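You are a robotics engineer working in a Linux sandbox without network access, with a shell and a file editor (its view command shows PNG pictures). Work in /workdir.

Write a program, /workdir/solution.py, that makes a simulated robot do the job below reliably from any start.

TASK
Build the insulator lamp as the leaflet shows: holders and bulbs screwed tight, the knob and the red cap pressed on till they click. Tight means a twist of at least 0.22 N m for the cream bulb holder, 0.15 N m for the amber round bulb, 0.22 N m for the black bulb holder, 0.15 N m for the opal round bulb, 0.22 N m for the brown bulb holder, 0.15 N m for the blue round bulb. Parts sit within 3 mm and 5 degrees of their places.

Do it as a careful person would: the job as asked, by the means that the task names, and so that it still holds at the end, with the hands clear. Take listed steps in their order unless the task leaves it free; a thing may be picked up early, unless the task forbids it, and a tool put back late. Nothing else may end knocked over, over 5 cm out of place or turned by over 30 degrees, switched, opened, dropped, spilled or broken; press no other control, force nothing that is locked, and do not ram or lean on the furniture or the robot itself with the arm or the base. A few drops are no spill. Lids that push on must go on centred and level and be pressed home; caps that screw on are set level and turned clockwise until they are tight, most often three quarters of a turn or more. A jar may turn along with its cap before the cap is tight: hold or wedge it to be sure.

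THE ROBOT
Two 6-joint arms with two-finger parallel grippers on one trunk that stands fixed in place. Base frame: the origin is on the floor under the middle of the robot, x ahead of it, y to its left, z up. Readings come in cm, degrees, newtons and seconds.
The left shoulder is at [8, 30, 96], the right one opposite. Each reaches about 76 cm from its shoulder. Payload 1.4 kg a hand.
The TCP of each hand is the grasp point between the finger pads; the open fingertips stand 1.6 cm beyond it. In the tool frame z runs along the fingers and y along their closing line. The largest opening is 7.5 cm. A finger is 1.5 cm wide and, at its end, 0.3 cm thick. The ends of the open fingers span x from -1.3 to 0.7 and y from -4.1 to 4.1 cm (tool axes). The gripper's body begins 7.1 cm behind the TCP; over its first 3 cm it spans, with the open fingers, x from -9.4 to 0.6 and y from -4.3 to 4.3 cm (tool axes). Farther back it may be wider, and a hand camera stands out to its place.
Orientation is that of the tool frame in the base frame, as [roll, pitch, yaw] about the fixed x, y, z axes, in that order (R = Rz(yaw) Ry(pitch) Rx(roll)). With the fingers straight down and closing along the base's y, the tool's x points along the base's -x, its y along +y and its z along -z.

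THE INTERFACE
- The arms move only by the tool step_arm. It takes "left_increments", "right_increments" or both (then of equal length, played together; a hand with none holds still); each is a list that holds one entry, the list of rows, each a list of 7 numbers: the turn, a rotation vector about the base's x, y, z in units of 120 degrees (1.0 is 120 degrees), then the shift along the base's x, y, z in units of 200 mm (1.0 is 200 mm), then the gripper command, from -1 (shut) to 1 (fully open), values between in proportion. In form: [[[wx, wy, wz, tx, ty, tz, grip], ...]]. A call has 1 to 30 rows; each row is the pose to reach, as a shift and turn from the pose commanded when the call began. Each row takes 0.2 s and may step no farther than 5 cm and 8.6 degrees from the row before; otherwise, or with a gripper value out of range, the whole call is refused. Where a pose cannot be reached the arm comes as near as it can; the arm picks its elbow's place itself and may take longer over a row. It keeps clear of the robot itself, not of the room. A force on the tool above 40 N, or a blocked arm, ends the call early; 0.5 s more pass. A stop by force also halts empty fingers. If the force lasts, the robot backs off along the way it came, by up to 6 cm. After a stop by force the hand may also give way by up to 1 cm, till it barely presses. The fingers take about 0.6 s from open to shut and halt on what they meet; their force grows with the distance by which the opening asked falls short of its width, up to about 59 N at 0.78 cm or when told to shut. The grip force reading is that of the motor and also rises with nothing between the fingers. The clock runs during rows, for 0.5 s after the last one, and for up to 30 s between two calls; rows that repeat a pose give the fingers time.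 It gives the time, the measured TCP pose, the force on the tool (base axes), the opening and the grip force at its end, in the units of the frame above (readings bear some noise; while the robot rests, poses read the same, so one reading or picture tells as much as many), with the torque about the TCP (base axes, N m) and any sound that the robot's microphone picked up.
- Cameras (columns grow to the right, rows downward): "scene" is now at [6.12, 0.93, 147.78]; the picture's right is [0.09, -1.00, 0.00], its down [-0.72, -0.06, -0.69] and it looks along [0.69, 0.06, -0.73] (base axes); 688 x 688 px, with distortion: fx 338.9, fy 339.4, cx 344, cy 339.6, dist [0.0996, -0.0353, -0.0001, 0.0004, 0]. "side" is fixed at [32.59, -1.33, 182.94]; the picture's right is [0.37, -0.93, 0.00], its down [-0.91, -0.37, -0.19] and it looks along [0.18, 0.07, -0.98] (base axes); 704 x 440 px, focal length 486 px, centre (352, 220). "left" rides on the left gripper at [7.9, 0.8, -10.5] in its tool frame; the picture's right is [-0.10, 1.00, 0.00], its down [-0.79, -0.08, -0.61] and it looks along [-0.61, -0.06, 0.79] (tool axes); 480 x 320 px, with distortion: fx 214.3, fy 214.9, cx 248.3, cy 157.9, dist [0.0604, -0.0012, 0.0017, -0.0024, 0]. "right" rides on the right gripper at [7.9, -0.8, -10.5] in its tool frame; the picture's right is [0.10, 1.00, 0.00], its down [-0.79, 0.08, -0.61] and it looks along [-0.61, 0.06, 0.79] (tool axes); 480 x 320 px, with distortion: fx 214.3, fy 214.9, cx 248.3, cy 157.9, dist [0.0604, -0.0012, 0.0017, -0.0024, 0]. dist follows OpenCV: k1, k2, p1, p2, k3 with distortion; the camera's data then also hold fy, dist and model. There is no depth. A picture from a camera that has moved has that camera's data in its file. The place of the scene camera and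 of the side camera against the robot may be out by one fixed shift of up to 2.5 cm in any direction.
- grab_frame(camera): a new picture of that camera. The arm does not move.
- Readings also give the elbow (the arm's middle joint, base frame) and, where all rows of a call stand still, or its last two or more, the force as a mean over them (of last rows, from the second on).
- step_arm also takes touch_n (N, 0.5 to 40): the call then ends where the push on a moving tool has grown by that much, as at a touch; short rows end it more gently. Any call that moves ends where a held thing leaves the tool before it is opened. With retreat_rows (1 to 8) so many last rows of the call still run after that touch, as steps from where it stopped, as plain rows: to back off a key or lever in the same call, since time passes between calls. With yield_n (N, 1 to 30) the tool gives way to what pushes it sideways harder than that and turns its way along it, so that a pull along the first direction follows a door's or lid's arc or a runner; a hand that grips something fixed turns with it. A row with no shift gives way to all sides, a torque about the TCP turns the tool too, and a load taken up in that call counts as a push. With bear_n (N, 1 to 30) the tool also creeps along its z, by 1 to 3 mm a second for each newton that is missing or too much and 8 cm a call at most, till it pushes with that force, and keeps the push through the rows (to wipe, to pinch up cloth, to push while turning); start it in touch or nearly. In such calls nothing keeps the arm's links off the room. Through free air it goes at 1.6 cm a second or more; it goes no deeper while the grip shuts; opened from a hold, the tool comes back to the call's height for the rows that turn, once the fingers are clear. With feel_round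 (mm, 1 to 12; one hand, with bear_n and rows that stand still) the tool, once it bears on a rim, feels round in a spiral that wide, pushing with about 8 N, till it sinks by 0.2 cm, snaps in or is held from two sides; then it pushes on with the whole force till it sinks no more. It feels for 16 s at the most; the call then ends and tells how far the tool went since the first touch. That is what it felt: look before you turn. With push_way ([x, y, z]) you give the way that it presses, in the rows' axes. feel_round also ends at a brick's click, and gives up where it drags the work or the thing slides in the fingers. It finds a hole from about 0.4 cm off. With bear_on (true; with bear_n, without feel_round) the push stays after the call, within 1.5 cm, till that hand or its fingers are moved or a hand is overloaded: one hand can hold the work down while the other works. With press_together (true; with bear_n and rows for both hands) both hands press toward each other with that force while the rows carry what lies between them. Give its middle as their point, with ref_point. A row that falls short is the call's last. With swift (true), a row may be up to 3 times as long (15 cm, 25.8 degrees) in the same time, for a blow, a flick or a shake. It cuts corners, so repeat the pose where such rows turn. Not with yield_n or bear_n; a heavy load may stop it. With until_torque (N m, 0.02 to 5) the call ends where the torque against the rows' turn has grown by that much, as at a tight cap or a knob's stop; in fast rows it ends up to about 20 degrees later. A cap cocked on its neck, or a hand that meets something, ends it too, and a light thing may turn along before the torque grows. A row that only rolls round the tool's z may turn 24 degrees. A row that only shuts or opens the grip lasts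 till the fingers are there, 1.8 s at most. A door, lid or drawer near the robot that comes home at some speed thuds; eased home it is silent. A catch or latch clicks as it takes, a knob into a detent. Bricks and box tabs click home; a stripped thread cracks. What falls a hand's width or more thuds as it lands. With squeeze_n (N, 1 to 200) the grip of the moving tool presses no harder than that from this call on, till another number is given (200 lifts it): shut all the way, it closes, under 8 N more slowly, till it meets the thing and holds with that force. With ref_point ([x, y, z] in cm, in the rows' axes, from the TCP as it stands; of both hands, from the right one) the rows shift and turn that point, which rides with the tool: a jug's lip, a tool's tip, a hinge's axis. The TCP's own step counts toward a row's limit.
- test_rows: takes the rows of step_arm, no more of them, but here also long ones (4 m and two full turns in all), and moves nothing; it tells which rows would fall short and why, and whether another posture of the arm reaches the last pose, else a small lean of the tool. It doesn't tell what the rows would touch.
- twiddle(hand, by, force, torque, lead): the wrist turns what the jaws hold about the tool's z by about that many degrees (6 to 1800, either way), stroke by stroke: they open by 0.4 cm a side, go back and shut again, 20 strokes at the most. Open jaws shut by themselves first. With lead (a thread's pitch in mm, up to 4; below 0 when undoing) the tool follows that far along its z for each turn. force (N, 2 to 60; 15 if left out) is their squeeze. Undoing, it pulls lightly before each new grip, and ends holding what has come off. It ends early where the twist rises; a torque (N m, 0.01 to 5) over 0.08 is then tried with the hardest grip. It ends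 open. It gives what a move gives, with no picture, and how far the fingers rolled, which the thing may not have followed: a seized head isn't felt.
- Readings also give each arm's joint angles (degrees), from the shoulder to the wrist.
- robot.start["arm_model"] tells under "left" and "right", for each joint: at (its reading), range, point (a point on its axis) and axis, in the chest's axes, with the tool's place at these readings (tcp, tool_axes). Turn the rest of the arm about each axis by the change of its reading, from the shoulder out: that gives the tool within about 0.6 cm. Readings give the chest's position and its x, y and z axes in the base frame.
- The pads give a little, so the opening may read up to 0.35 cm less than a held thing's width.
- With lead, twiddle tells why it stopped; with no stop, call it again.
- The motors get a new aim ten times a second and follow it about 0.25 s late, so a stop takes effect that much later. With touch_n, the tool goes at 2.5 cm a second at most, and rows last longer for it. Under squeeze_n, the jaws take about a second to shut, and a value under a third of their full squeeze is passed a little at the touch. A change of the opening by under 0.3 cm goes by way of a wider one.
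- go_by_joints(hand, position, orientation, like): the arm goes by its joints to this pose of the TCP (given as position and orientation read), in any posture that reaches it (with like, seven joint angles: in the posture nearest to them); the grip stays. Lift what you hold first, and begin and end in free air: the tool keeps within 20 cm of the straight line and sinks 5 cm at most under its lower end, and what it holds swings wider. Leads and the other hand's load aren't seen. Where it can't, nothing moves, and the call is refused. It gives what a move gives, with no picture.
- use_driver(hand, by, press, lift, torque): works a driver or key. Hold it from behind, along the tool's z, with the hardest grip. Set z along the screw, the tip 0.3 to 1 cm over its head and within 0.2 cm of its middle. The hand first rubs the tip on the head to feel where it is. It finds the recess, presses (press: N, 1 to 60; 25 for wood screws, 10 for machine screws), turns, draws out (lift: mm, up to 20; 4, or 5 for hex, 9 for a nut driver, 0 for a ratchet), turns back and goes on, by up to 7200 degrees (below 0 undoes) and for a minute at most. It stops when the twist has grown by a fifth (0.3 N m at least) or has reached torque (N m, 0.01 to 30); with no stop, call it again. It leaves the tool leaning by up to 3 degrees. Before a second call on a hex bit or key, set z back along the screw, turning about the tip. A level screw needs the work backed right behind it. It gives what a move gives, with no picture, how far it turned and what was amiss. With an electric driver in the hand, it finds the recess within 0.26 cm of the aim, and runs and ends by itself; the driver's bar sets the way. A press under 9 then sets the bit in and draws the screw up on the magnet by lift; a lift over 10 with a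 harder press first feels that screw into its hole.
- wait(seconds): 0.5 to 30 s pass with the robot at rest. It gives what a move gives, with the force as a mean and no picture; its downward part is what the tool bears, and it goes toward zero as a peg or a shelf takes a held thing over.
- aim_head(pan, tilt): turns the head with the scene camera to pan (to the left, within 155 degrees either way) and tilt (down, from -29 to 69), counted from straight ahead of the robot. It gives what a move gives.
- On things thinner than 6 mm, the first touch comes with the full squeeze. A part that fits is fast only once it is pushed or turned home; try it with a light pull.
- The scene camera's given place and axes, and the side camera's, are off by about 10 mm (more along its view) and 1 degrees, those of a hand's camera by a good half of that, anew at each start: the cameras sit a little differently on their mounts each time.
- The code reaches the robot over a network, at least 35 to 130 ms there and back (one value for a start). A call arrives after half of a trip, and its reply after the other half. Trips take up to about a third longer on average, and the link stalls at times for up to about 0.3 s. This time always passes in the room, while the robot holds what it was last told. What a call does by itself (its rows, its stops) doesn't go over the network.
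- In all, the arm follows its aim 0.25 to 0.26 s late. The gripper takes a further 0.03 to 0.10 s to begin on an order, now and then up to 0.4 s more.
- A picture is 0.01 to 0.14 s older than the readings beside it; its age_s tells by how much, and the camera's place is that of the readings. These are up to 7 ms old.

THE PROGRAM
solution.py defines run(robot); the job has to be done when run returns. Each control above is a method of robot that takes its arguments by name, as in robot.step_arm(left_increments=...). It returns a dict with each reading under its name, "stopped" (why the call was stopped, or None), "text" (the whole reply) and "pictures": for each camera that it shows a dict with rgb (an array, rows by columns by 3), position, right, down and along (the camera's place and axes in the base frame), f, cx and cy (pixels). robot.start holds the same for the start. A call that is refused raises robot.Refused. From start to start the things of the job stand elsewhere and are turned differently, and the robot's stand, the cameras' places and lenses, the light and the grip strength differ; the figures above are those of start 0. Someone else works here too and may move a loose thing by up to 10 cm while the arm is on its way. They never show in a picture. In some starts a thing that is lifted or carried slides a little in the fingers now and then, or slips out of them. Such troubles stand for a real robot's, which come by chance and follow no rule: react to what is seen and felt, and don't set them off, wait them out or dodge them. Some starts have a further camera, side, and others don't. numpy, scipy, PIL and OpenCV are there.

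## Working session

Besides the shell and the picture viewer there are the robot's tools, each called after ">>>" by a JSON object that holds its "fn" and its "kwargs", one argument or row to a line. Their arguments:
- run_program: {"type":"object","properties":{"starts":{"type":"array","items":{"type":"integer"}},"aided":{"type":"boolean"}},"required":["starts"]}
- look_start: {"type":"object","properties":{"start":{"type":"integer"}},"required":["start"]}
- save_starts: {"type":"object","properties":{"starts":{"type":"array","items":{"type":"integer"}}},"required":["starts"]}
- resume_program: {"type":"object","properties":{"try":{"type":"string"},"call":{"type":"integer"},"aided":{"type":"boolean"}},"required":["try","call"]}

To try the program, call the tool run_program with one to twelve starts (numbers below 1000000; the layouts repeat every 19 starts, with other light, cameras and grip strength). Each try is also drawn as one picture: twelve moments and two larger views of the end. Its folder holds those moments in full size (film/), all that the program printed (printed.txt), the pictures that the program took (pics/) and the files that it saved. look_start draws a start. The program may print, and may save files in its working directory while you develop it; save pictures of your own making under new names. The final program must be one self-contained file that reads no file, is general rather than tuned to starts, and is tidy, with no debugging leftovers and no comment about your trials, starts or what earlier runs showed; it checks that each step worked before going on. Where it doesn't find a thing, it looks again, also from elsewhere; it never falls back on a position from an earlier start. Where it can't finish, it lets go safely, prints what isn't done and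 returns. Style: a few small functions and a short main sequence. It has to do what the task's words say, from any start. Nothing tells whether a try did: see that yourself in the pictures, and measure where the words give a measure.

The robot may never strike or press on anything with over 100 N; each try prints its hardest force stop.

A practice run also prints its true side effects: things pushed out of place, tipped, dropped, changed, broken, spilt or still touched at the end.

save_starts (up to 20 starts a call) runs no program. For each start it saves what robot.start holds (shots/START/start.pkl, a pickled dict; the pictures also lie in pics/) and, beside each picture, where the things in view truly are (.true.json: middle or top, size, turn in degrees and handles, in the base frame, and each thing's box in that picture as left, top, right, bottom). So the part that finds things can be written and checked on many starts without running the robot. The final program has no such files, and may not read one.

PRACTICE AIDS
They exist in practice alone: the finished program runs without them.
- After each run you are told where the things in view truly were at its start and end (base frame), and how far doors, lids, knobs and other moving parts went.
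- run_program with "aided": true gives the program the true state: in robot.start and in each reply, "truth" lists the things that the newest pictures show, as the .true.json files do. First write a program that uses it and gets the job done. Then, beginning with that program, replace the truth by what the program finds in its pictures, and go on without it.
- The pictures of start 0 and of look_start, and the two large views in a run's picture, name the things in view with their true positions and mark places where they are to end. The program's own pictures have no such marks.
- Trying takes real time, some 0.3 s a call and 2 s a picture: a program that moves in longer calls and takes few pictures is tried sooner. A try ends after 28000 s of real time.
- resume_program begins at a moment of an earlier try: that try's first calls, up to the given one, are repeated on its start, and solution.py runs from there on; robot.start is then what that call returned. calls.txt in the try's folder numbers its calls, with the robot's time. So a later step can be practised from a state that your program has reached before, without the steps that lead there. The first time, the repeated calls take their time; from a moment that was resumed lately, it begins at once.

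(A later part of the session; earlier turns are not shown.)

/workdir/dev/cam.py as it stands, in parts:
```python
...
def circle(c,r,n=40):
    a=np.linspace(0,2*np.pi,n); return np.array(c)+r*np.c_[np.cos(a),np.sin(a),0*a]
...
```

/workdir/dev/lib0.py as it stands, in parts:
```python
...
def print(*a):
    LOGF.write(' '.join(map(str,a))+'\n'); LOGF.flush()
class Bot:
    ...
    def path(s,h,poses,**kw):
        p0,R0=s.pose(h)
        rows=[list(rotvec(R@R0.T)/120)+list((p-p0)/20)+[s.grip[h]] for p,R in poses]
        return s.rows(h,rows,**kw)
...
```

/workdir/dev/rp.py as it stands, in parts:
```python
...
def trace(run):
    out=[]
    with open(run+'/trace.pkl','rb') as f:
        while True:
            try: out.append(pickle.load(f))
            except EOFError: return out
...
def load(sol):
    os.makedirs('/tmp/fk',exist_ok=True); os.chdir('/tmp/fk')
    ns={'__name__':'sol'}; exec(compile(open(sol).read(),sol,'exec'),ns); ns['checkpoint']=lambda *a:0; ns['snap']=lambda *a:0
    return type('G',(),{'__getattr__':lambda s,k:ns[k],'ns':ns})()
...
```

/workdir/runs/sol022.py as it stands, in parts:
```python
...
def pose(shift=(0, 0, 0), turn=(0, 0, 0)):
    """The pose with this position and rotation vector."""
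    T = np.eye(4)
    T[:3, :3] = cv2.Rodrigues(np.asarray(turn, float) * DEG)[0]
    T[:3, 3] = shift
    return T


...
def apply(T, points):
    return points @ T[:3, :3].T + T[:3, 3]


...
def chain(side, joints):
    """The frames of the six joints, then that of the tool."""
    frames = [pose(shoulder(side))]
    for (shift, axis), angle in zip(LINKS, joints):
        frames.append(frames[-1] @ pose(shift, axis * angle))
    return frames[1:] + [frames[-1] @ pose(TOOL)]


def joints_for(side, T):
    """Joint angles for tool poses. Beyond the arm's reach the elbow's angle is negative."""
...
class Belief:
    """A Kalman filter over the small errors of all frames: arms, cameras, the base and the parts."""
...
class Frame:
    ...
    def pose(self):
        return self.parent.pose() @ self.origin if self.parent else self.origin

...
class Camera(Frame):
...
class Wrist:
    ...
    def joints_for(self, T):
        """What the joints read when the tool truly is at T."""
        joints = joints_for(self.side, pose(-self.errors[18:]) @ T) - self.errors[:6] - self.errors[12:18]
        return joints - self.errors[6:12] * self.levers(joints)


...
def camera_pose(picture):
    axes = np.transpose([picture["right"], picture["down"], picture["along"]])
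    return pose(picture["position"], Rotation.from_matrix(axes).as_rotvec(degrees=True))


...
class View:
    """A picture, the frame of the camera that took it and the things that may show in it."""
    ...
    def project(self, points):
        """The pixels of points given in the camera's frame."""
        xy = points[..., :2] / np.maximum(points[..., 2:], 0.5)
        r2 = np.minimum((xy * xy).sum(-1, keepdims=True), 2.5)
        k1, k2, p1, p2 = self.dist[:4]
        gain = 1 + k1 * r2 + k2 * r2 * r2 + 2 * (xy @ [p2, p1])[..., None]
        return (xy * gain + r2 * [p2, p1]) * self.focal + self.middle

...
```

```bash
cd /workdir; sed -n 145,158p runs/022_start165/dbg.txt | cut -c1-200; echo; sed -n 42,125p runs/022_start162/dbg.txt | grep -v "found\|unsure" | cut -c1-200 | awk 'NR<36 || NR%4==0'; sed -n 1,125p src/a_geom.py
```

```text
SHIFT [-4.95  4.95  0.  ] [ 0.   -0.   -0.26] left cost 0.17 tilt 50 yaw -25 4.295996498310335 [57.98  4.96 74.  ]
   drag 0.00 [0. 0.] 4 [-3.56  0.02] [ 0.04 -0.15  0.15] [-0.17 -0.25 -0.17] #166 t319 F[ 1.  -1.1 -2.5] T[-0.28 -0.03 -0.08] w0.94 g51.6
   drag 0.10 [-0.11  0.37] 7 [-6.7  -0.19] [0.11 0.07 0.16] [-0.81 -1.39  0.08] #167 t320 F[ 4.4 -3.7 -9.3] T[-0.03  0.26 -0.01] w0.94 g52.1
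   drag 0.20 [-1.62  1.43] 9 [-4.97 -0.33] [-0.05  0.15  0.35] [-1.17 -2.54 -0.72] #168 t321 F[  9.6  -6.9 -10.6] T[0.26 0.19 0.07] w0.94 g52.0
   drag 0.20 [-3.96  3.53] 12 [-2.34 -1.82] [-0.37  0.63  0.25] [-0.86 -1.81 -0.32] #169 t322 F[  7.3  -5.1 -12.6] T[-0.06  0.12  0.09] w0.94 g52.1
   drag 0.31 [-5.51  4.44] 14 [-3.44 -1.65] [-1.06  1.25  0.15] [-0.69 -1.13 -0.16] #170 t322 F[  3.8  -5.3 -13.3] T[0.07 0.03 0.08] w0.94 g52.3
   drag 0.41 [-6.58  5.03] 15 [-3.94 -1.7 ] [-1.73  1.82  0.29] [-0.55 -0.87 -0.25] #171 t323 F[ 10.4  -5.7 -14.4] T[-0.08  0.07  0.06] w0.94 g52.0
   drag 0.51 [-7.2   5.43] 16 [-4.22 -1.87] [-2.42  2.45  0.21] [-0.3  -0.34 -0.15] #172 t324 F[  6.3  -5.4 -13.3] T[0.02 0.22 0.08] w0.94 g52.0
   drag 0.61 [-7.33  5.48] 16 [-4.7  -1.76] [-2.95  2.85  0.3 ] [-0.15 -0.41 -0.39] #173 t325 F[  7.6  -6.8 -14.7] T[0.38 0.1  0.09] w0.94 g52.4
   drag 0.72 [-7.38  5.78] 16 [-4.61 -2.07] [-3.48  3.45  0.22] [-0.03  0.07  0.04] #174 t326 F[  4.7  -4.6 -11.7] T[-0.07  0.22 -0.03] w0.94 g51.8
   drag 0.82 [-7.33  5.82] 16 [-5.23 -1.81] [-4.04  3.94  0.29] [ 0.05 -0.19 -0.1 ] #175 t326 F[  7.9  -6.1 -15. ] T[-0.1   0.14 -0.07] w0.94 g52.2
   drag 0.92 [-7.12  5.87] 16 [-5.16 -1.92] [-4.54  4.56  0.23] [ 0.    0.15 -0.02] #176 t327 F[  5.9  -5.4 -12.5] T[ 0.11  0.27 -0.03] w0.94 g52.2
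   drag 1.00 [-6.91  5.61] 16 [-5.68 -1.81] [-4.76  4.72  0.23] [ 0.09 -0.22 -0.19] #177 t328 F[  5.1  -4.9 -12.3] T[ 0.09  0.29 -0.04] w0.94 g52.0
  find base 0.51 0.83 [53.17  9.49 73.99] [52.18  9.46 74.  ]

SHIFT [ 1.04 -3.86  0.  ] [0.   0.   2.95] left cost 0.17 tilt 5 yaw -17 7.513625846641277 [40.95 17.92 74.  ]
   drag 0.00 [0. 0.] 4 [0.54 0.01] [-0.04 -0.1   0.1 ] [ 0.01  0.   -0.1 ] #39 t109 F[ 1.5 -0.2 -3.7] T[-0.2   0.06  0.  ] w0.95 g45.9
   drag 0.18 [0.1  0.26] 7 [ 1.05 -0.11] [-0.04 -0.14  0.13] [0.27 0.46 0.02] #40 t110 F[ 0.4  1.7 -5.8] T[-0.26  0.04 -0.1 ] w0.95 g45.4
   drag 0.35 [ 0.65 -1.08] 8 [-0.56  1.25] [ 0.   -0.32  0.12] [0.62 1.42 0.65] #41 t111 F[-3.5  6.  -7.9] T[-0.44 -0.02 -0.06] w0.95 g45.0
   drag 0.35 [ 1.56 -3.67] 11 [-3.93  3.45] [ 0.02 -0.4   0.18] [0.5  1.35 0.54] #42 t112 F[ -4.9   9.2 -10.4] T[-0.4  -0.1  -0.03] w0.95 g45.7
   drag 0.35 [ 2.42 -6.04] 14 [-5.91  5.33] [ 0.45 -0.99  0.29] [-0.14  0.22  0.32] #43 t113 F[  0.2   6.  -10.2] T[-0.06  0.14 -0.02] w0.95 g45.8
   drag 0.53 [ 2.21 -6.95] 14 [-4.95  6.19] [ 0.85 -1.93  0.29] [-0.59 -0.55  0.4 ] #44 t114 F[ -4.6   6.6 -14.9] T[ 0.13 -0.09 -0.04] w0.96 g46.8
   drag 0.71 [ 1.45 -7.19] 14 [-3.33  6.41] [ 1.13 -2.65  0.31] [-0.92 -0.84  0.58] #45 t115 F[ -5.    8.2 -13.3] T[ 0.03 -0.18 -0.03] w0.96 g46.1
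   drag 0.89 [ 0.46 -7.31] 14 [-1.8   6.74] [ 1.24 -3.41  0.36] [-0.98 -0.71  0.97] #46 t116 F[  1.5   7.5 -11.1] T[ 0.05  0.09 -0.04] w0.96 g46.6
   drag 1.00 [-0.35 -7.24] 14 [-1.11  6.76] [ 1.28 -3.8   0.41] [-0.82 -0.64  0.88] #47 t116 F[  2.1   6.9 -11. ] T[ 0.08 -0.01  0.04] w0.95 g46.2
  find base 0.50 0.84 [42.19 14.62 74.24] [42.01 14.58 74.  ]
   base now [42.26 14.64 74.  ] [ 0.    0.   -2.45] err[-0.04 -0.16 -4.97] tilt 0 z 74.0 base err[-0.04 -0.16]
  aside? brass cup 3.9401884668302554 12
PICK brass cup left [21.51 27.21 74.  ] cost 3.94 tilt -35 yaw 0
  look #54 q 0.88 m 0.80 s 1.00 [21.49 27.16 74.  ] err[-0.11 -0.04  0.  ] tilt 0 z 74.0 base err[-0.05 -0.18]  n3
   #57 > the left forearm leant on something, up to 14 N
   #58 > the left forearm leant on something, up to 25 N
   #59 > the left forearm leant on something, up to 35 N / hardest press of base, trunk or arm so far: 35 N
   #61 > the left forearm leant on something, up to 39 N / hardest press of base, trunk or arm so far: 39 N
   #62 > the left forearm leant on something, up to 41 N / hardest press of base, trunk or arm so far: 41 N / stopped in row 2 (left hand): the arm was blocked (forearm on something outside); the comm
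TROUBLE stopped in row 2 (left hand): the arm was blocked (forearm on something outside); the commanded pose is now the measured one 
   #63 > the left forearm leant on something, up to 9 N / hardest press of base, trunk or arm so far: 41 N
   #64 > the left forearm leant on something, up to 9 N / hardest press of base, trunk or arm so far: 41 N
   #65 > the left forearm leant on something, up to 8 N / hardest press of base, trunk or arm so far: 41 N
   #66 > hardest press of base, trunk or arm so far: 41 N
  aside? brass cup 6.528345678403992 12
PICK brass cup left [21.5  27.15 74.  ] cost 6.53 tilt -35 yaw -35
   #68 > hardest press of base, trunk or arm so far: 41 N
  look #69 q 0.84 m 0.60 s 1.00 [21.38 27.05 74.  ] err[-0.22 -0.15  0.  ] tilt 0 z 74.0 base err[-0.01 -0.17]  n4
   #70 > hardest press of base, trunk or arm so far: 41 N
   #71 > hardest press of base, trunk or arm so far: 41 N
   #72 > hardest press of base, trunk or arm so far: 41 N
   #73 > hardest press of base, trunk or arm so far: 41 N
   #74 > hardest press of base, trunk or arm so far: 41 N
   #76 > hardest press of base, trunk or arm so far: 41 N
  at [-0.03  0.06 -0.13] 0.78 e109 #76 t180 F[ 1.9 -1.7  7. ] T[ 0.12 -0.1  -0.07] w5.76 g0.0
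SET DOWN brass cup [38. 38. 74.] [0. 0. 1.] cost 2.54 0 True tilt -35 yaw 110
   #83 > hardest press of base, trunk or arm so far: 41 N
   #87 > hardest press of base, trunk or arm so far: 41 N
   #90 > hardest press of base, trunk or arm so far: 41 N
   #93 > hardest press of base, trunk or arm so far: 41 N
   #99 > hardest press of base, trunk or arm so far: 41 N
   drag 0.19 [-0.13  0.17] 7 [-3.91 -0.34] [0.16 0.18 0.19] [-0.2  -0.87  0.21] #101 t216 F[ 0.9 -1.2 -2.2] T[-0.05  0.27 -0.13] w0.95 g47.5
   drag 0.39 [-2.76  3.93] 12 [ 0.77 -3.17] [0.13 0.35 0.24] [-0.65 -1.75  0.36] #103 t218 F[  4.8  -7.6 -12.3] T[ 0.16 -0.19 -0.02] w0.95 g46.8
   drag 0.58 [-5.41  7.76] 16 [ 2.29 -6.02] [-0.64  1.67  0.23] [ 0.29 -0.52  1.94] #105 t220 F[ 3.2 -8.  -8.8] T[-0.03  0.14 -0.06] w0.95 g47.4
   drag 0.97 [-5.6   8.81] 16 [ 1.46 -7.02] [-1.18  2.99  0.21] [ 0.48 -0.15  4.04] #107 t221 F[ 1.8 -8.6 -9.6] T[-0.12  0.06 -0.05] w0.95 g46.9
   #110 > hardest press of base, trunk or arm so far: 41 N
   base now [40.98 17.42 74.  ] [-0.   -0.    2.13] err[ 0.08 -0.18 -4.97] tilt 0 z 74.0 base err[ 0.08 -0.18]
"""Build the insulator lamp. Lengths are in cm, angles in degrees, poses are 4 x 4 matrices."""
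import copy
import re
from collections import namedtuple

import cv2
import numpy as np
from numpy.linalg import inv, norm, solve
from scipy.optimize import linear_sum_assignment
from scipy.spatial import ConvexHull
from scipy.spatial.transform import Rotation

X, Y, Z = np.eye(3)
TABLE = 74.0
DEG = np.pi / 180

# The leaflet in its order: each part, its peg, and the height of its foot above the base when it is home.
Step = namedtuple("Step", "name peg seat")
STEPS = [Step(*step) for step in (
    ("red cap", "switch", 0.05), ("black knob", "dimmer", 0.15),
    ("brass cup", "short rod", 0), ("brass cup", "long rod", 0), ("brass cup", "third rod", 0),
    ("brown insulator", "short rod", 1.2), ("white insulator", "long rod", 1.2), ("copper sleeve", "third rod", 1.2),
    ("steel collar", "long rod", 4.8), ("white insulator", "third rod", 4.0),
    ("green insulator", "long rod", 6.2),
    ("cream holder", "short rod", 4.8), ("black holder", "long rod", 9.8), ("brown holder", "third rod", 7.6),
    ("amber bulb", "short rod", 7.0), ("opal bulb", "long rod", 12.0), ("blue bulb", "third rod", 9.8))]
LAST_STEP = {step.name: step for step in STEPS}


class Trouble(Exception):
    """Something did not go as it should."""


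def kind_of(name):
    return name.split()[-1]


# ---------------------------------------------------------------- poses

def pose(shift=(0, 0, 0), turn=(0, 0, 0)):
    """The pose with this position and rotation vector."""
    T = np.eye(4)
    T[:3, :3] = cv2.Rodrigues(np.asarray(turn, float) * DEG)[0]
    T[:3, 3] = shift
    return T


def rotvec(T):
    return Rotation.from_matrix(T[:3, :3]).as_rotvec(degrees=True)


def apply(T, points):
    return points @ T[:3, :3].T + T[:3, 3]


def unit(v):
    return v / (norm(v, axis=-1, keepdims=True) + 1e-12)


def adjoint(T):
    """Carries a small motion (shift, turn) from the frame T into the frame that T is given in."""
    A = np.zeros((6, 6))
    A[:3, :3] = A[3:, 3:] = T[:3, :3]
    A[:3, 3:] = np.cross(T[:3, 3], T[:3, :3].T).T * DEG
    return A


def between(A, B, share):
    """The pose that share of the way from A to B."""
    return pose(A[:3, 3] + (B - A)[:3, 3] * share, rotvec(B @ inv(A)) * share) @ pose(-A[:3, 3]) @ A


def raised(T, height):
    return pose(Z * height) @ T


def turned(T, point, turn):
    """T turned about a point."""
    return pose(point, turn) @ pose(-point) @ T


def aim(point, yaw, tilt):
    """The tool at a point with its closing line level, its fingers tilted from straight down toward yaw."""
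    return pose(point, Z * yaw) @ pose(turn=Y * (180 - tilt))


# ---------------------------------------------------------------- arm kinematics

SIDE = {"left": 1, "right": -1}
UPPER_ARM, FOREARM, WRIST = 26.4, 25.22, 7.4
LINKS = [((0, 0, 0), Z), ((2, 0, 0), Y), ((0, 0, UPPER_ARM), Y),
         ((0, 0, FOREARM), Y), ((0, 0, WRIST), X), ((0, 0, 0), Z)]
TOOL = np.array([4.4, 0, 16.63])
LOWEST = np.array([-100, -80, 15, -73, -87, -117])
HIGHEST = np.array([100, 116, 158, 101, 87, 117])


def shoulder(side):
    return np.array([6, 30 * SIDE[side], 96.0])


def chain(side, joints):
    """The frames of the six joints, then that of the tool."""
    frames = [pose(shoulder(side))]
    for (shift, axis), angle in zip(LINKS, joints):
        frames.append(frames[-1] @ pose(shift, axis * angle))
    return frames[1:] + [frames[-1] @ pose(TOOL)]


def joints_for(side, T):
    """Joint angles for tool poses. Beyond the arm's reach the elbow's angle is negative."""
    R = T[..., :3, :3]
    x, y, z = np.moveaxis(T[..., :3, 3] - R @ TOOL - shoulder(side), -1, 0)
    heading = np.arctan2(y, x)
    c, s = np.cos(heading)[..., None], np.sin(heading)[..., None]
    ahead, across = c * R[..., 0, :] + s * R[..., 1, :], c * R[..., 1, :] - s * R[..., 0, :]
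    pitch = np.arctan2(ahead[..., 2], R[..., 2, 2]) % (2 * np.pi)
    r, z = np.hypot(x, y) - 2 - WRIST * np.sin(pitch), z - WRIST * np.cos(pitch)
    cosine = (r * r + z * z - UPPER_ARM ** 2 - FOREARM ** 2) / (2 * UPPER_ARM * FOREARM)
    elbow = np.arccos(np.clip(cosine, -1, 1))
    upper = np.arctan2(r, z) - np.arctan2(FOREARM * np.sin(elbow), UPPER_ARM + FOREARM * np.cos(elbow))
    return np.stack([heading, upper, elbow - np.maximum(cosine - 1, 0), pitch - upper - elbow,
                     -np.arcsin(np.clip(across[..., 2], -1, 1)), np.arctan2(across[..., 0], across[..., 1])], -1) / DEG
```

```bash
cd /workdir; grep -l "leant" runs/0*/dbg.txt; grep -h "leant" runs/0*/dbg.txt | cut -c1-110 | awk 'NR<=40'; cat dev/cl.py | head -20; python - <<'EOF'
import sys; sys.path.insert(0,'/workdir/dev')
from rp import *
for t in trace('/workdir/runs/022_start162'):
    if 53<=t[0]<=66 and t[1]!='grab_frame': r=t[3]; print(t[0],r['left_position'],r['left_orientation'],r['left_force'],r['left_joint angles'],r['left_elbow'])
EOF
ls runs/022_start162/film | head -20; cat runs/022_start162/printed.txt | head
```

```text
runs/014_start29/dbg.txt
runs/022_start162/dbg.txt
   #218 > the left forearm leant on something, up to 5 N
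   #219 > the left forearm leant on something, up to 7 N
   #220 > the left forearm leant on something, up to 6 N
   #222 > the left forearm leant on something, up to 8 N
   #223 > the left forearm leant on something, up to 9 N
   #224 > the left forearm leant on something, up to 10 N
   #225 > the left forearm leant on something, up to 9 N
   #57 > the left forearm leant on something, up to 14 N
   #58 > the left forearm leant on something, up to 25 N
   #59 > the left forearm leant on something, up to 35 N / hardest press of base, trunk or arm so far: 35 N
   #61 > the left forearm leant on something, up to 39 N / hardest press of base, trunk or arm so far: 39 N
   #62 > the left forearm leant on something, up to 41 N / hardest press of base, trunk or arm so far: 41 N / 
   #63 > the left forearm leant on something, up to 9 N / hardest press of base, trunk or arm so far: 41 N
   #64 > the left forearm leant on something, up to 9 N / hardest press of base, trunk or arm so far: 41 N
   #65 > the left forearm leant on something, up to 8 N / hardest press of base, trunk or arm so far: 41 N
"compact log: cl.py run_dir [from_step to_step]"
import sys,re
L=open(sys.argv[1]+'/dbg.txt').read().split('\n'); a,b=(int(sys.argv[2]),int(sys.argv[3])) if len(sys.argv)>3 else (0,99)
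k=-1; out=''; held=None; sink=None; st=[]
def sq(s): return re.sub(r'\s+',' ',s).replace('[ ','[').replace(' ]',']')
for l in L:
    if l.startswith('======'): k=int(l.split()[1])
    if not a<=k<=b: continue
    if not l.startswith('  stroke') and not l.startswith('  at') and st: out+='\n   strokes '+' '.join(st); st=[]
    if l.startswith('CHECK'): m=l.split(); out+=f'\n== {m[1]} #{m[3]} t{float(m[5]):.0f}'
    elif l.startswith(('PICK','TIGHTEN','SET')): out+='\n '+sq(l)
    elif l.startswith('FIT'): out+='\n  FIT '+sq(l.split(')')[1])
    elif l.startswith('  held'): held=l
    elif l.startswith('  lined'):
        m=re.search(r'#(\d+) q (\S+).*?(err(\[.*?\]) tilt (\d+).*base err(\[.*?\]))?[^\[\]]*$',held)
        import numpy as np
        m2=re.search(r'err\[(.*?)\] tilt (\d+).*base err\[(.*?)\]',held)
        out+=f' #{m[1]} q{m[2][:4]}'
        if m2: out+=' rel%s t%s'%(np.round(np.array(m2[1].split(),float)[:2]-np.array(m2[3].split(),float),2),m2[2])
    elif l.startswith('    sink'): sink=l
53 [21.63, 27.04, 80.94] [179.8, -30.9, 179.9] [-0.7, 0.1, 0.3] [6.2, 31.2, 0.0, 122.4, 57.2, 87.1, 5.2] [21.59, 28.31, 118.6]
55 [21.59, 26.93, 77.68] [179.8, -31.5, 179.4] [0.2, 0.1, 0.7] [6.6, 37.7, 0.0, 122.6, 51.1, 87.1, 5.1] [24.0, 27.91, 116.9]
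56 [21.76, 26.97, 75.74] [179.9, -30.9, 179.3] [-1.1, -0.8, 0.0] [6.5, 41.1, 0.0, 122.5, 47.2, 87.1, 5.0] [25.2, 27.79, 115.88]
57 [21.75, 27.03, 75.57] [179.9, -30.8, 179.2] [-1.4, 0.1, 1.7] [6.4, 41.4, 0.0, 122.5, 46.9, 87.2, 4.8] [25.3, 27.8, 115.81]
58 [21.72, 26.99, 75.54] [179.7, -31.1, 179.5] [-2.8, 0.5, 4.6] [6.5, 41.6, 0.0, 122.3, 47.0, 87.2, 5.2] [25.4, 27.79, 115.7]
59 [21.64, 27.05, 75.51] [179.8, -31.6, 179.2] [-4.7, 0.3, 5.2] [6.4, 42.0, 0.0, 122.1, 47.4, 87.2, 4.8] [25.51, 27.8, 115.6]
61 [21.89, 27.04, 75.23] [179.6, -31.4, 179.4] [-4.9, 0.9, 6.1] [6.4, 42.7, 0.0, 121.5, 47.1, 87.3, 5.0] [25.8, 27.8, 115.39]
62 [21.44, 27.02, 76.17] [179.5, -32.3, 179.4] [-0.7, 0.6, 1.7] [6.6, 41.1, 0.0, 122.1, 49.0, 87.3, 5.0] [25.19, 27.79, 115.9]
63 [21.59, 27.08, 75.79] [179.5, -31.8, 179.4] [-0.5, -0.1, 1.5] [6.5, 41.6, 0.0, 122.1, 48.0, 87.4, 5.0] [25.4, 27.79, 115.71]
64 [21.56, 27.05, 75.86] [179.5, -32.0, 179.4] [-0.6, -0.1, 2.3] [6.5, 41.7, 0.0, 122.0, 48.3, 87.3, 5.0] [25.4, 27.79, 115.71]
65 [21.86, 27.09, 87.07] [179.5, -31.7, 179.4] [0.1, 0.0, 0.0] [6.4, 22.7, 0.0, 117.9, 71.0, 87.4, 4.9] [18.1, 28.6, 120.3]
66 [13.89, 53.51, 99.92] [179.2, 4.4, -112.6] [0.0, -0.6, 0.0] [-70.5, 0.4, 0.0, 99.3, 76.0, 90.6, -3.2] [6.7, 32.11, 122.39]
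00_0s.png
01_68s.png
02_115s.png
03_183s.png
04_289s.png
05_474s.png
06_651s.png
07_901s.png
08_1115s.png
09_1371s.png
10_1604s.png
11_1875s.png
Trouble: stopped in row 2 (left hand): the arm was blocked (forearm on something outside); the commanded pose is now the measured one
```

View /workdir/runs/022_start162/film.png

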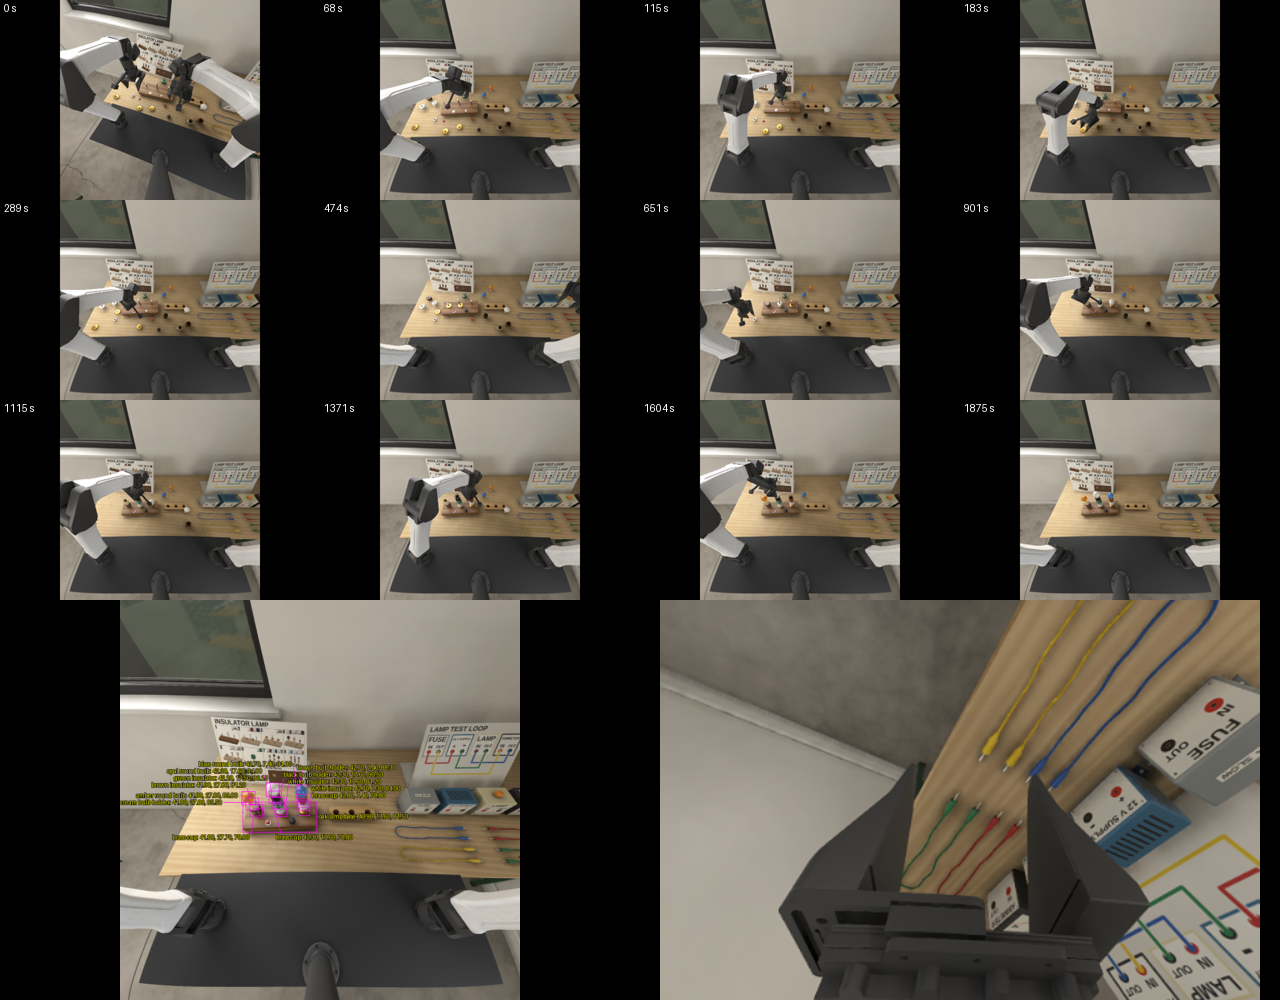

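```bash
cd /workdir; grep -n -B6 -A6 "#218 >" runs/014_start29/dbg.txt | cut -c1-200; python - <<'EOF'
import sys; sys.path.insert(0,'/workdir/dev')
from rp import *
for t in trace('/workdir/runs/014_start29'):
    if 216<=t[0]<=227 and t[1]!='grab_frame': r=t[3]; print(t[0],r['left_position'],r['left_orientation'],r['left_force'],r['left_wrist_torque'],r['left_joint angles'])
print()
for t in trace('/workdir/runs/022_start162'):
    if (55<=t[0]<=62 or 70<=t[0]<=76) and t[1]!='grab_frame': r=t[3]; print(t[0],r['left_position'],r['left_orientation'],r['left_force'],r['left_wrist_torque'],r['left_joint angles'],np.round(np.array(t[2]['left_increments'][0][-1])*[120,120,120,20,20,20,1],2))
EOF
grep -h "^PICK\|^SET DOWN" runs/0{14,16,18,22}_*/dbg.txt | grep "tilt -[2-9]" | cut -c1-140 | sort | uniq | head -40; python -c "
import cv2
a=cv2.imread('/workdir/runs/022_start162/film/03_183s.png'); print(a.shape); cv2.imwrite('/tmp/s.png',cv2.resize(a[200:520,100:420],None,fx=3,fy=3,interpolation=cv2.INTER_CUBIC))"
```

```text
165-    sink -0.10 [-0.14 -0.06  0.05] r 0.0 [-0.4  0.3 -0.2] [0.14 0.15]
166-  look #211 q 0.70 m 0.56 s 0.80 [ 1.46 -0.02  4.24] err[-0.06 -0.05  0.04] tilt 0 z 78.2 base err[-0.11 -0.02] bc70 bc72 bb74 rc65 bk81 n10
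167-====== 4 Step(name='brass cup', peg='third rod', seat=0) real 525
168-CHECKPOINT 4 call 211 clock 334.0
169-PICK brass cup left [21.48 27.09 74.  ] cost 8.96 tilt -35 yaw -45
170-  look #215 q 0.83 m 0.40 s 1.00 [21.38 27.01 74.  ] err[-0.22 -0.19  0.  ] tilt 0 z 74.0 base err[-0.08 -0.02]  n2
171:   #218 > the left forearm leant on something, up to 5 N
172-   #219 > the left forearm leant on something, up to 7 N
173-   #220 > the left forearm leant on something, up to 6 N
174-   #222 > the left forearm leant on something, up to 8 N
175-   #223 > the left forearm leant on something, up to 9 N
176-  at [ 0.15 -0.08 -0.16] 0.76 #223 t356 F[0.  0.8 1.7] T[ 0.06  0.09 -0.01] w5.69 g0.1
177-   #224 > the left forearm leant on something, up to 10 N
216 [21.53, 25.8, 77.86] [177.5, -31.2, 134.7] [-0.5, -0.3, 0.5] [0.03, 0.01, 0.0] [29.7, 35.7, 0.0, 125.5, 48.5, 100.5, -13.6]
217 [21.43, 25.88, 75.87] [177.7, -31.9, 134.7] [0.6, -0.3, -0.3] [0.02, -0.01, -0.02] [29.6, 40.1, 0.0, 125.1, 45.2, 100.5, -13.5]
218 [21.39, 25.88, 75.13] [177.7, -32.0, 134.6] [-0.1, 0.4, 0.8] [0.01, -0.02, 0.0] [29.7, 41.7, 0.0, 124.9, 43.9, 100.5, -13.5]
219 [21.41, 25.92, 75.09] [177.8, -32.0, 134.6] [-0.7, -0.1, 0.6] [0.0, 0.06, -0.04] [29.5, 41.7, 0.0, 125.0, 43.8, 100.4, -13.7]
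220 [21.4, 25.91, 75.08] [177.7, -31.9, 134.9] [-0.1, 0.4, 1.3] [0.05, 0.04, -0.03] [29.5, 41.7, 0.0, 125.0, 43.8, 100.5, -13.4]
222 [21.4, 25.9, 75.06] [177.8, -31.9, 134.7] [-1.1, 0.0, 1.7] [0.08, 0.09, 0.02] [29.5, 41.7, 0.0, 125.0, 43.7, 100.4, -13.6]
223 [21.39, 25.89, 75.04] [177.8, -31.9, 134.8] [0.0, 0.8, 1.7] [0.06, 0.09, -0.01] [29.5, 41.8, 0.0, 125.0, 43.7, 100.4, -13.5]
224 [21.41, 25.86, 75.02] [178.0, -31.8, 134.7] [-1.6, 0.2, 2.3] [0.06, 0.12, 0.01] [29.4, 41.7, 0.0, 125.0, 43.5, 100.2, -13.7]
225 [22.03, 25.55, 79.65] [177.4, -29.9, 135.2] [1.0, -0.9, -1.5] [0.0, 0.0, 0.03] [29.3, 31.7, 0.0, 124.8, 51.9, 100.2, -13.7]
227 [41.51, 5.91, 91.75] [174.3, -35.4, 51.3] [0.4, 0.8, 0.0] [-0.01, 0.0, 0.01] [52.1, 38.1, 0.0, 81.1, 63.4, 125.7, -77.6]

55 [21.59, 26.93, 77.68] [179.8, -31.5, 179.4] [0.2, 0.1, 0.7] [0.05, -0.01, -0.02] [6.6, 37.7, 0.0, 122.6, 51.1, 87.1, 5.1] [-0.11  0.18 -0.5   0.14 -0.04 -3.24  0.53]
56 [21.76, 26.97, 75.74] [179.9, -30.9, 179.3] [-1.1, -0.8, 0.0] [0.01, 0.0, 0.02] [6.5, 41.1, 0.0, 122.5, 47.2, 87.1, 5.0] [-0.01 -0.37 -0.08  0.17  0.09 -1.97  0.53]
57 [21.75, 27.03, 75.57] [179.9, -30.8, 179.2] [-1.4, 0.1, 1.7] [-0.02, 0.06, 0.01] [6.4, 41.4, 0.0, 122.5, 46.9, 87.2, 4.8] [ 0.09  0.23 -0.03  0.    0.05 -1.03  0.53]
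58 [21.72, 26.99, 75.54] [179.7, -31.1, 179.5] [-2.8, 0.5, 4.6] [0.0, 0.05, -0.01] [6.5, 41.6, 0.0, 122.3, 47.0, 87.2, 5.2] [ 0.09  0.34  0.08  0.01 -0.01 -0.86  0.53]
59 [21.64, 27.05, 75.51] [179.8, -31.6, 179.2] [-4.7, 0.3, 5.2] [0.06, 0.15, 0.02] [6.4, 42.0, 0.0, 122.1, 47.4, 87.2, 4.8] [-0.08  0.04 -0.11  0.04  0.03 -0.83  0.53]
61 [21.89, 27.04, 75.23] [179.6, -31.4, 179.4] [-4.9, 0.9, 6.1] [0.0, 0.19, -0.02] [6.4, 42.7, 0.0, 121.5, 47.1, 87.3, 5.0] [ 0.15 -0.3   0.    0.13  0.01 -0.97  0.53]
62 [21.44, 27.02, 76.17] [179.5, -32.3, 179.4] [-0.7, 0.6, 1.7] [-0.02, 0.06, -0.01] [6.6, 41.1, 0.0, 122.1, 49.0, 87.3, 5.0] [-0.02 -0.1  -0.06 -0.12  0.03 -0.64  0.53]
70 [21.51, 26.06, 77.7] [178.3, -31.7, 144.7] [0.1, 0.6, -1.0] [0.01, 0.0, 0.01] [24.5, 37.2, 0.0, 123.4, 50.3, 97.3, -9.3] [-0.    0.3  -0.72  0.01 -0.16 -3.33  0.53]
71 [21.58, 26.07, 75.74] [178.2, -31.4, 144.8] [-0.7, 1.0, 0.7] [-0.03, 0.01, 0.01] [24.3, 40.9, 0.0, 123.3, 46.4, 97.4, -9.3] [-0.13 -0.21  0.26  0.12  0.04 -2.01  0.53]
72 [21.7, 26.08, 74.95] [178.2, -31.5, 144.8] [0.1, -1.3, 2.9] [0.05, -0.1, -0.07] [24.3, 42.7, 0.0, 122.9, 45.2, 97.5, -9.4] [-0.02  0.1   0.22  0.05  0.04 -1.06  0.53]
73 [21.69, 26.08, 74.91] [178.3, -31.6, 144.8] [-0.2, -1.7, 4.5] [0.08, -0.13, -0.07] [24.2, 42.8, 0.0, 122.8, 45.2, 97.4, -9.4] [-0.08  0.03  0.22 -0.08  0.03 -0.27  0.53]
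74 [21.69, 26.09, 74.91] [178.2, -31.6, 145.0] [1.0, -3.4, 5.6] [0.14, -0.09, -0.09] [24.2, 42.8, 0.0, 122.8, 45.2, 97.4, -9.3] [-0.06 -0.1   0.17 -0.07  0.03 -0.23  0.53]
76 [21.68, 26.07, 74.9] [178.2, -31.6, 145.0] [1.9, -1.7, 7.0] [0.12, -0.1, -0.07] [24.2, 42.9, 0.0, 122.8, 45.1, 97.4, -9.2] [-0.16 -0.06  0.07 -0.06 -0.02 -0.16  0.53]
PICK black knob left [22.14  1.14 74.  ] cost 5.64 tilt -35 yaw 68
PICK brass cup left [21.39 27.39 74.  ] cost 2.82 tilt -35 yaw 12
PICK brass cup left [21.48 27.09 74.  ] cost 8.96 tilt -35 yaw -45
PICK brass cup left [21.5  27.15 74.  ] cost 6.53 tilt -35 yaw -35
PICK brass cup left [21.51 27.21 74.  ] cost 3.94 tilt -35 yaw 0
PICK brown insulator left [36.12  4.94 76.2 ] cost 0.66 tilt -25 yaw 83
PICK copper sleeve right [ 21.69 -13.04  74.  ] cost 1.79 tilt -20 yaw 54
PICK copper sleeve right [ 21.95 -12.9   74.  ] cost 1.55 tilt -20 yaw -25
PICK cream holder right [ 23.89 -28.82  74.  ] cost 0.10 tilt -30 yaw 9
PICK cream holder right [ 23.91 -29.15  74.  ] cost 0.10 tilt -30 yaw 10
PICK cream holder right [ 24.07 -29.05  74.  ] cost 0.10 tilt -30 yaw 8
PICK cream holder right [ 39.37 -19.93  75.89] cost 0.75 tilt -20 yaw -32
PICK cream holder right [ 39.48 -19.95  75.89] cost 3.66 tilt -20 yaw -33
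PICK cream holder right [ 39.55 -20.03  75.89] cost 9.95 tilt -21 yaw -31
PICK red cap right [ 22.43 -25.75  74.  ] cost 6.27 tilt -25 yaw 72
PICK red cap right [ 22.53 -25.96  74.  ] cost 5.53 tilt -25 yaw 73
PICK white insulator left [21.66 40.17 74.  ] cost 0.21 tilt -25 yaw 28
PICK white insulator left [21.74 40.11 74.  ] cost 0.22 tilt -25 yaw 25
PICK white insulator right [20.53 -2.55 74.  ] cost 2.53 tilt -25 yaw 10
PICK white insulator right [20.77 -2.44 74.  ] cost 2.86 tilt -25 yaw -14
SET DOWN brass cup [30. 20. 74.] [0. 0. 1.] cost 3.05 0 True tilt -34 yaw 80
SET DOWN brass cup [38. 38. 74.] [0. 0. 1.] cost 2.54 0 True tilt -35 yaw 110
SET DOWN brown holder [32.  0. 74.] [0. 0. 1.] cost 0.49 0 True tilt -9 yaw 130
SET DOWN red cap [ 28. -34.  74.] [0. 0. 1.] cost 0.80 0 False tilt -32 yaw -85
SET DOWN red cap [ 28. -34.  74.] [0. 0. 1.] cost 1.88 0 False tilt -28 yaw -85
(400, 640, 3)
```

View /tmp/s.png

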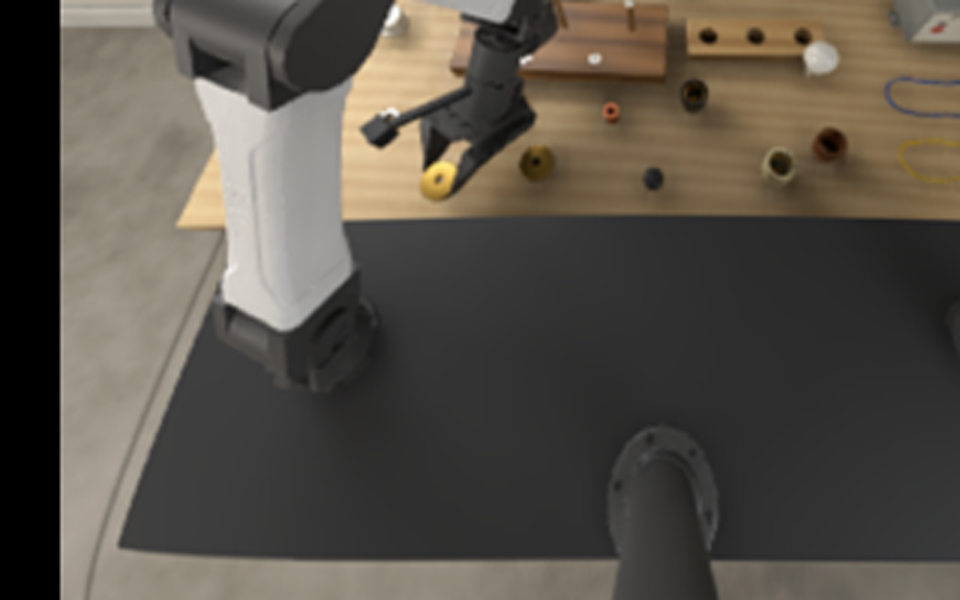

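```bash
cd /workdir; cat > dev/u28.py <<'EOF'
import sys; sys.path.insert(0,'/workdir/dev')
from rp import *
from scipy.spatial.transform import Rotation
G=load('/workdir/runs/sol022.py'); out=[]
for st,cam in ((0,'scene'),(5,'scene'),(0,'side')):
    s=pickle.load(open(f'/workdir/shots/{st}/start.pkl','rb')); p=s['pictures'][cam]; B=G.Belief()
    view=G.View(p,G.Camera(B,G.camera_pose(p)),[]); S=4
    for side in ('left','right'):
        im=cv2.resize(np.clip((p['rgb']/255.)**.55*255,0,255).astype(np.uint8),None,fx=S,fy=S,interpolation=cv2.INTER_CUBIC)
        T=G.pose(s[side+'_position'],Rotation.from_euler('xyz',s[side+'_orientation'],degrees=True).as_rotvec(degrees=True))
        fr=G.chain(side,G.joints_for(side,T)); back=np.linalg.inv(view.camera.pose())
        px=lambda P:((view.project(G.apply(back,P))+.5)*S).astype(int)
        for F,c in ((fr[3],(255,0,0)),(fr[3]@G.pose(G.Z*7.4),(0,255,0))):
            for k in range(-12,13,2): cv2.circle(im,tuple(px(G.apply(F,G.X*k))),3 if k else 6,c,-1)
        cv2.circle(im,tuple(px(T[:3,3])),5,(0,0,255),-1)
        u,v=px(fr[4][:3,3]); im=cv2.copyMakeBorder(im,300,300,300,300,0); out.append(im[v:v+560,u+20:u+580])
cv2.imwrite('/tmp/s.png',np.vstack([np.hstack(out[0::2]),np.hstack(out[1::2])])[:,:,::-1])
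EOF
python dev/u28.py
```

```text
Traceback (most recent call last):
  File "/workdir/dev/u28.py", line 17, in <module>
    cv2.imwrite('/tmp/s.png',np.vstack([np.hstack(out[0::2]),np.hstack(out[1::2])])[:,:,::-1])
                             ~~~~~~~~~^^^^^^^^^^^^^^^^^^^^^^^^^^^^^^^^^^^^^^^^^^^^^
ValueError: all the input array dimensions except for the concatenation axis must match exactly, but along dimension 1, the array at index 0 has size 1680 and the array at index 1 has size 1579
```

View /tmp/s.png

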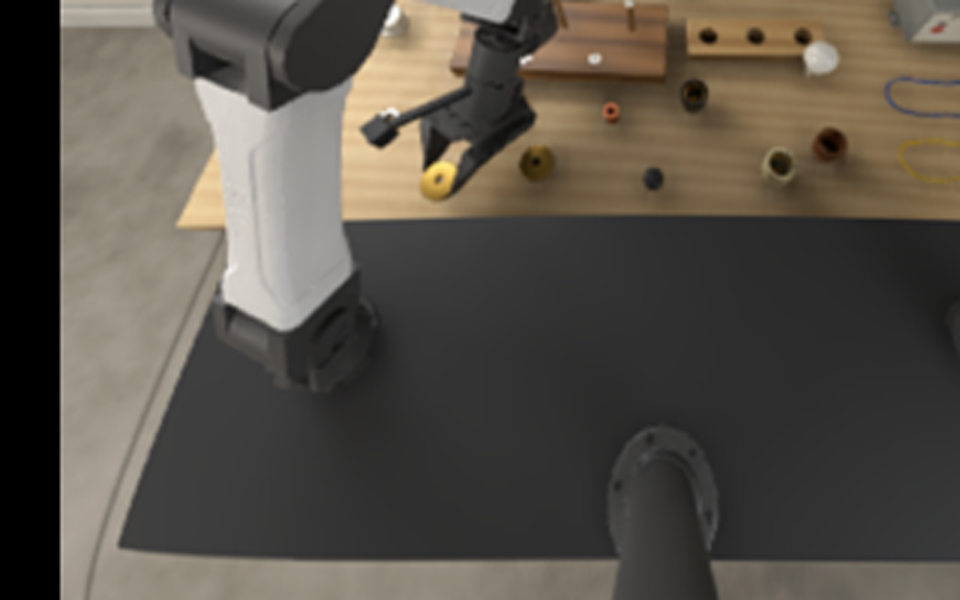

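```bash
cd /workdir; sed -i 's/cv2.copyMakeBorder(im,300,300,300,300,0); out.append(im\[v:v+560,u+20:u+580\])/cv2.copyMakeBorder(im,900,900,900,900,0); out.append(im[v+620:v+1180,u+620:u+1180])/' dev/u28.py; python dev/u28.py && echo ok
```

```text
ok
```

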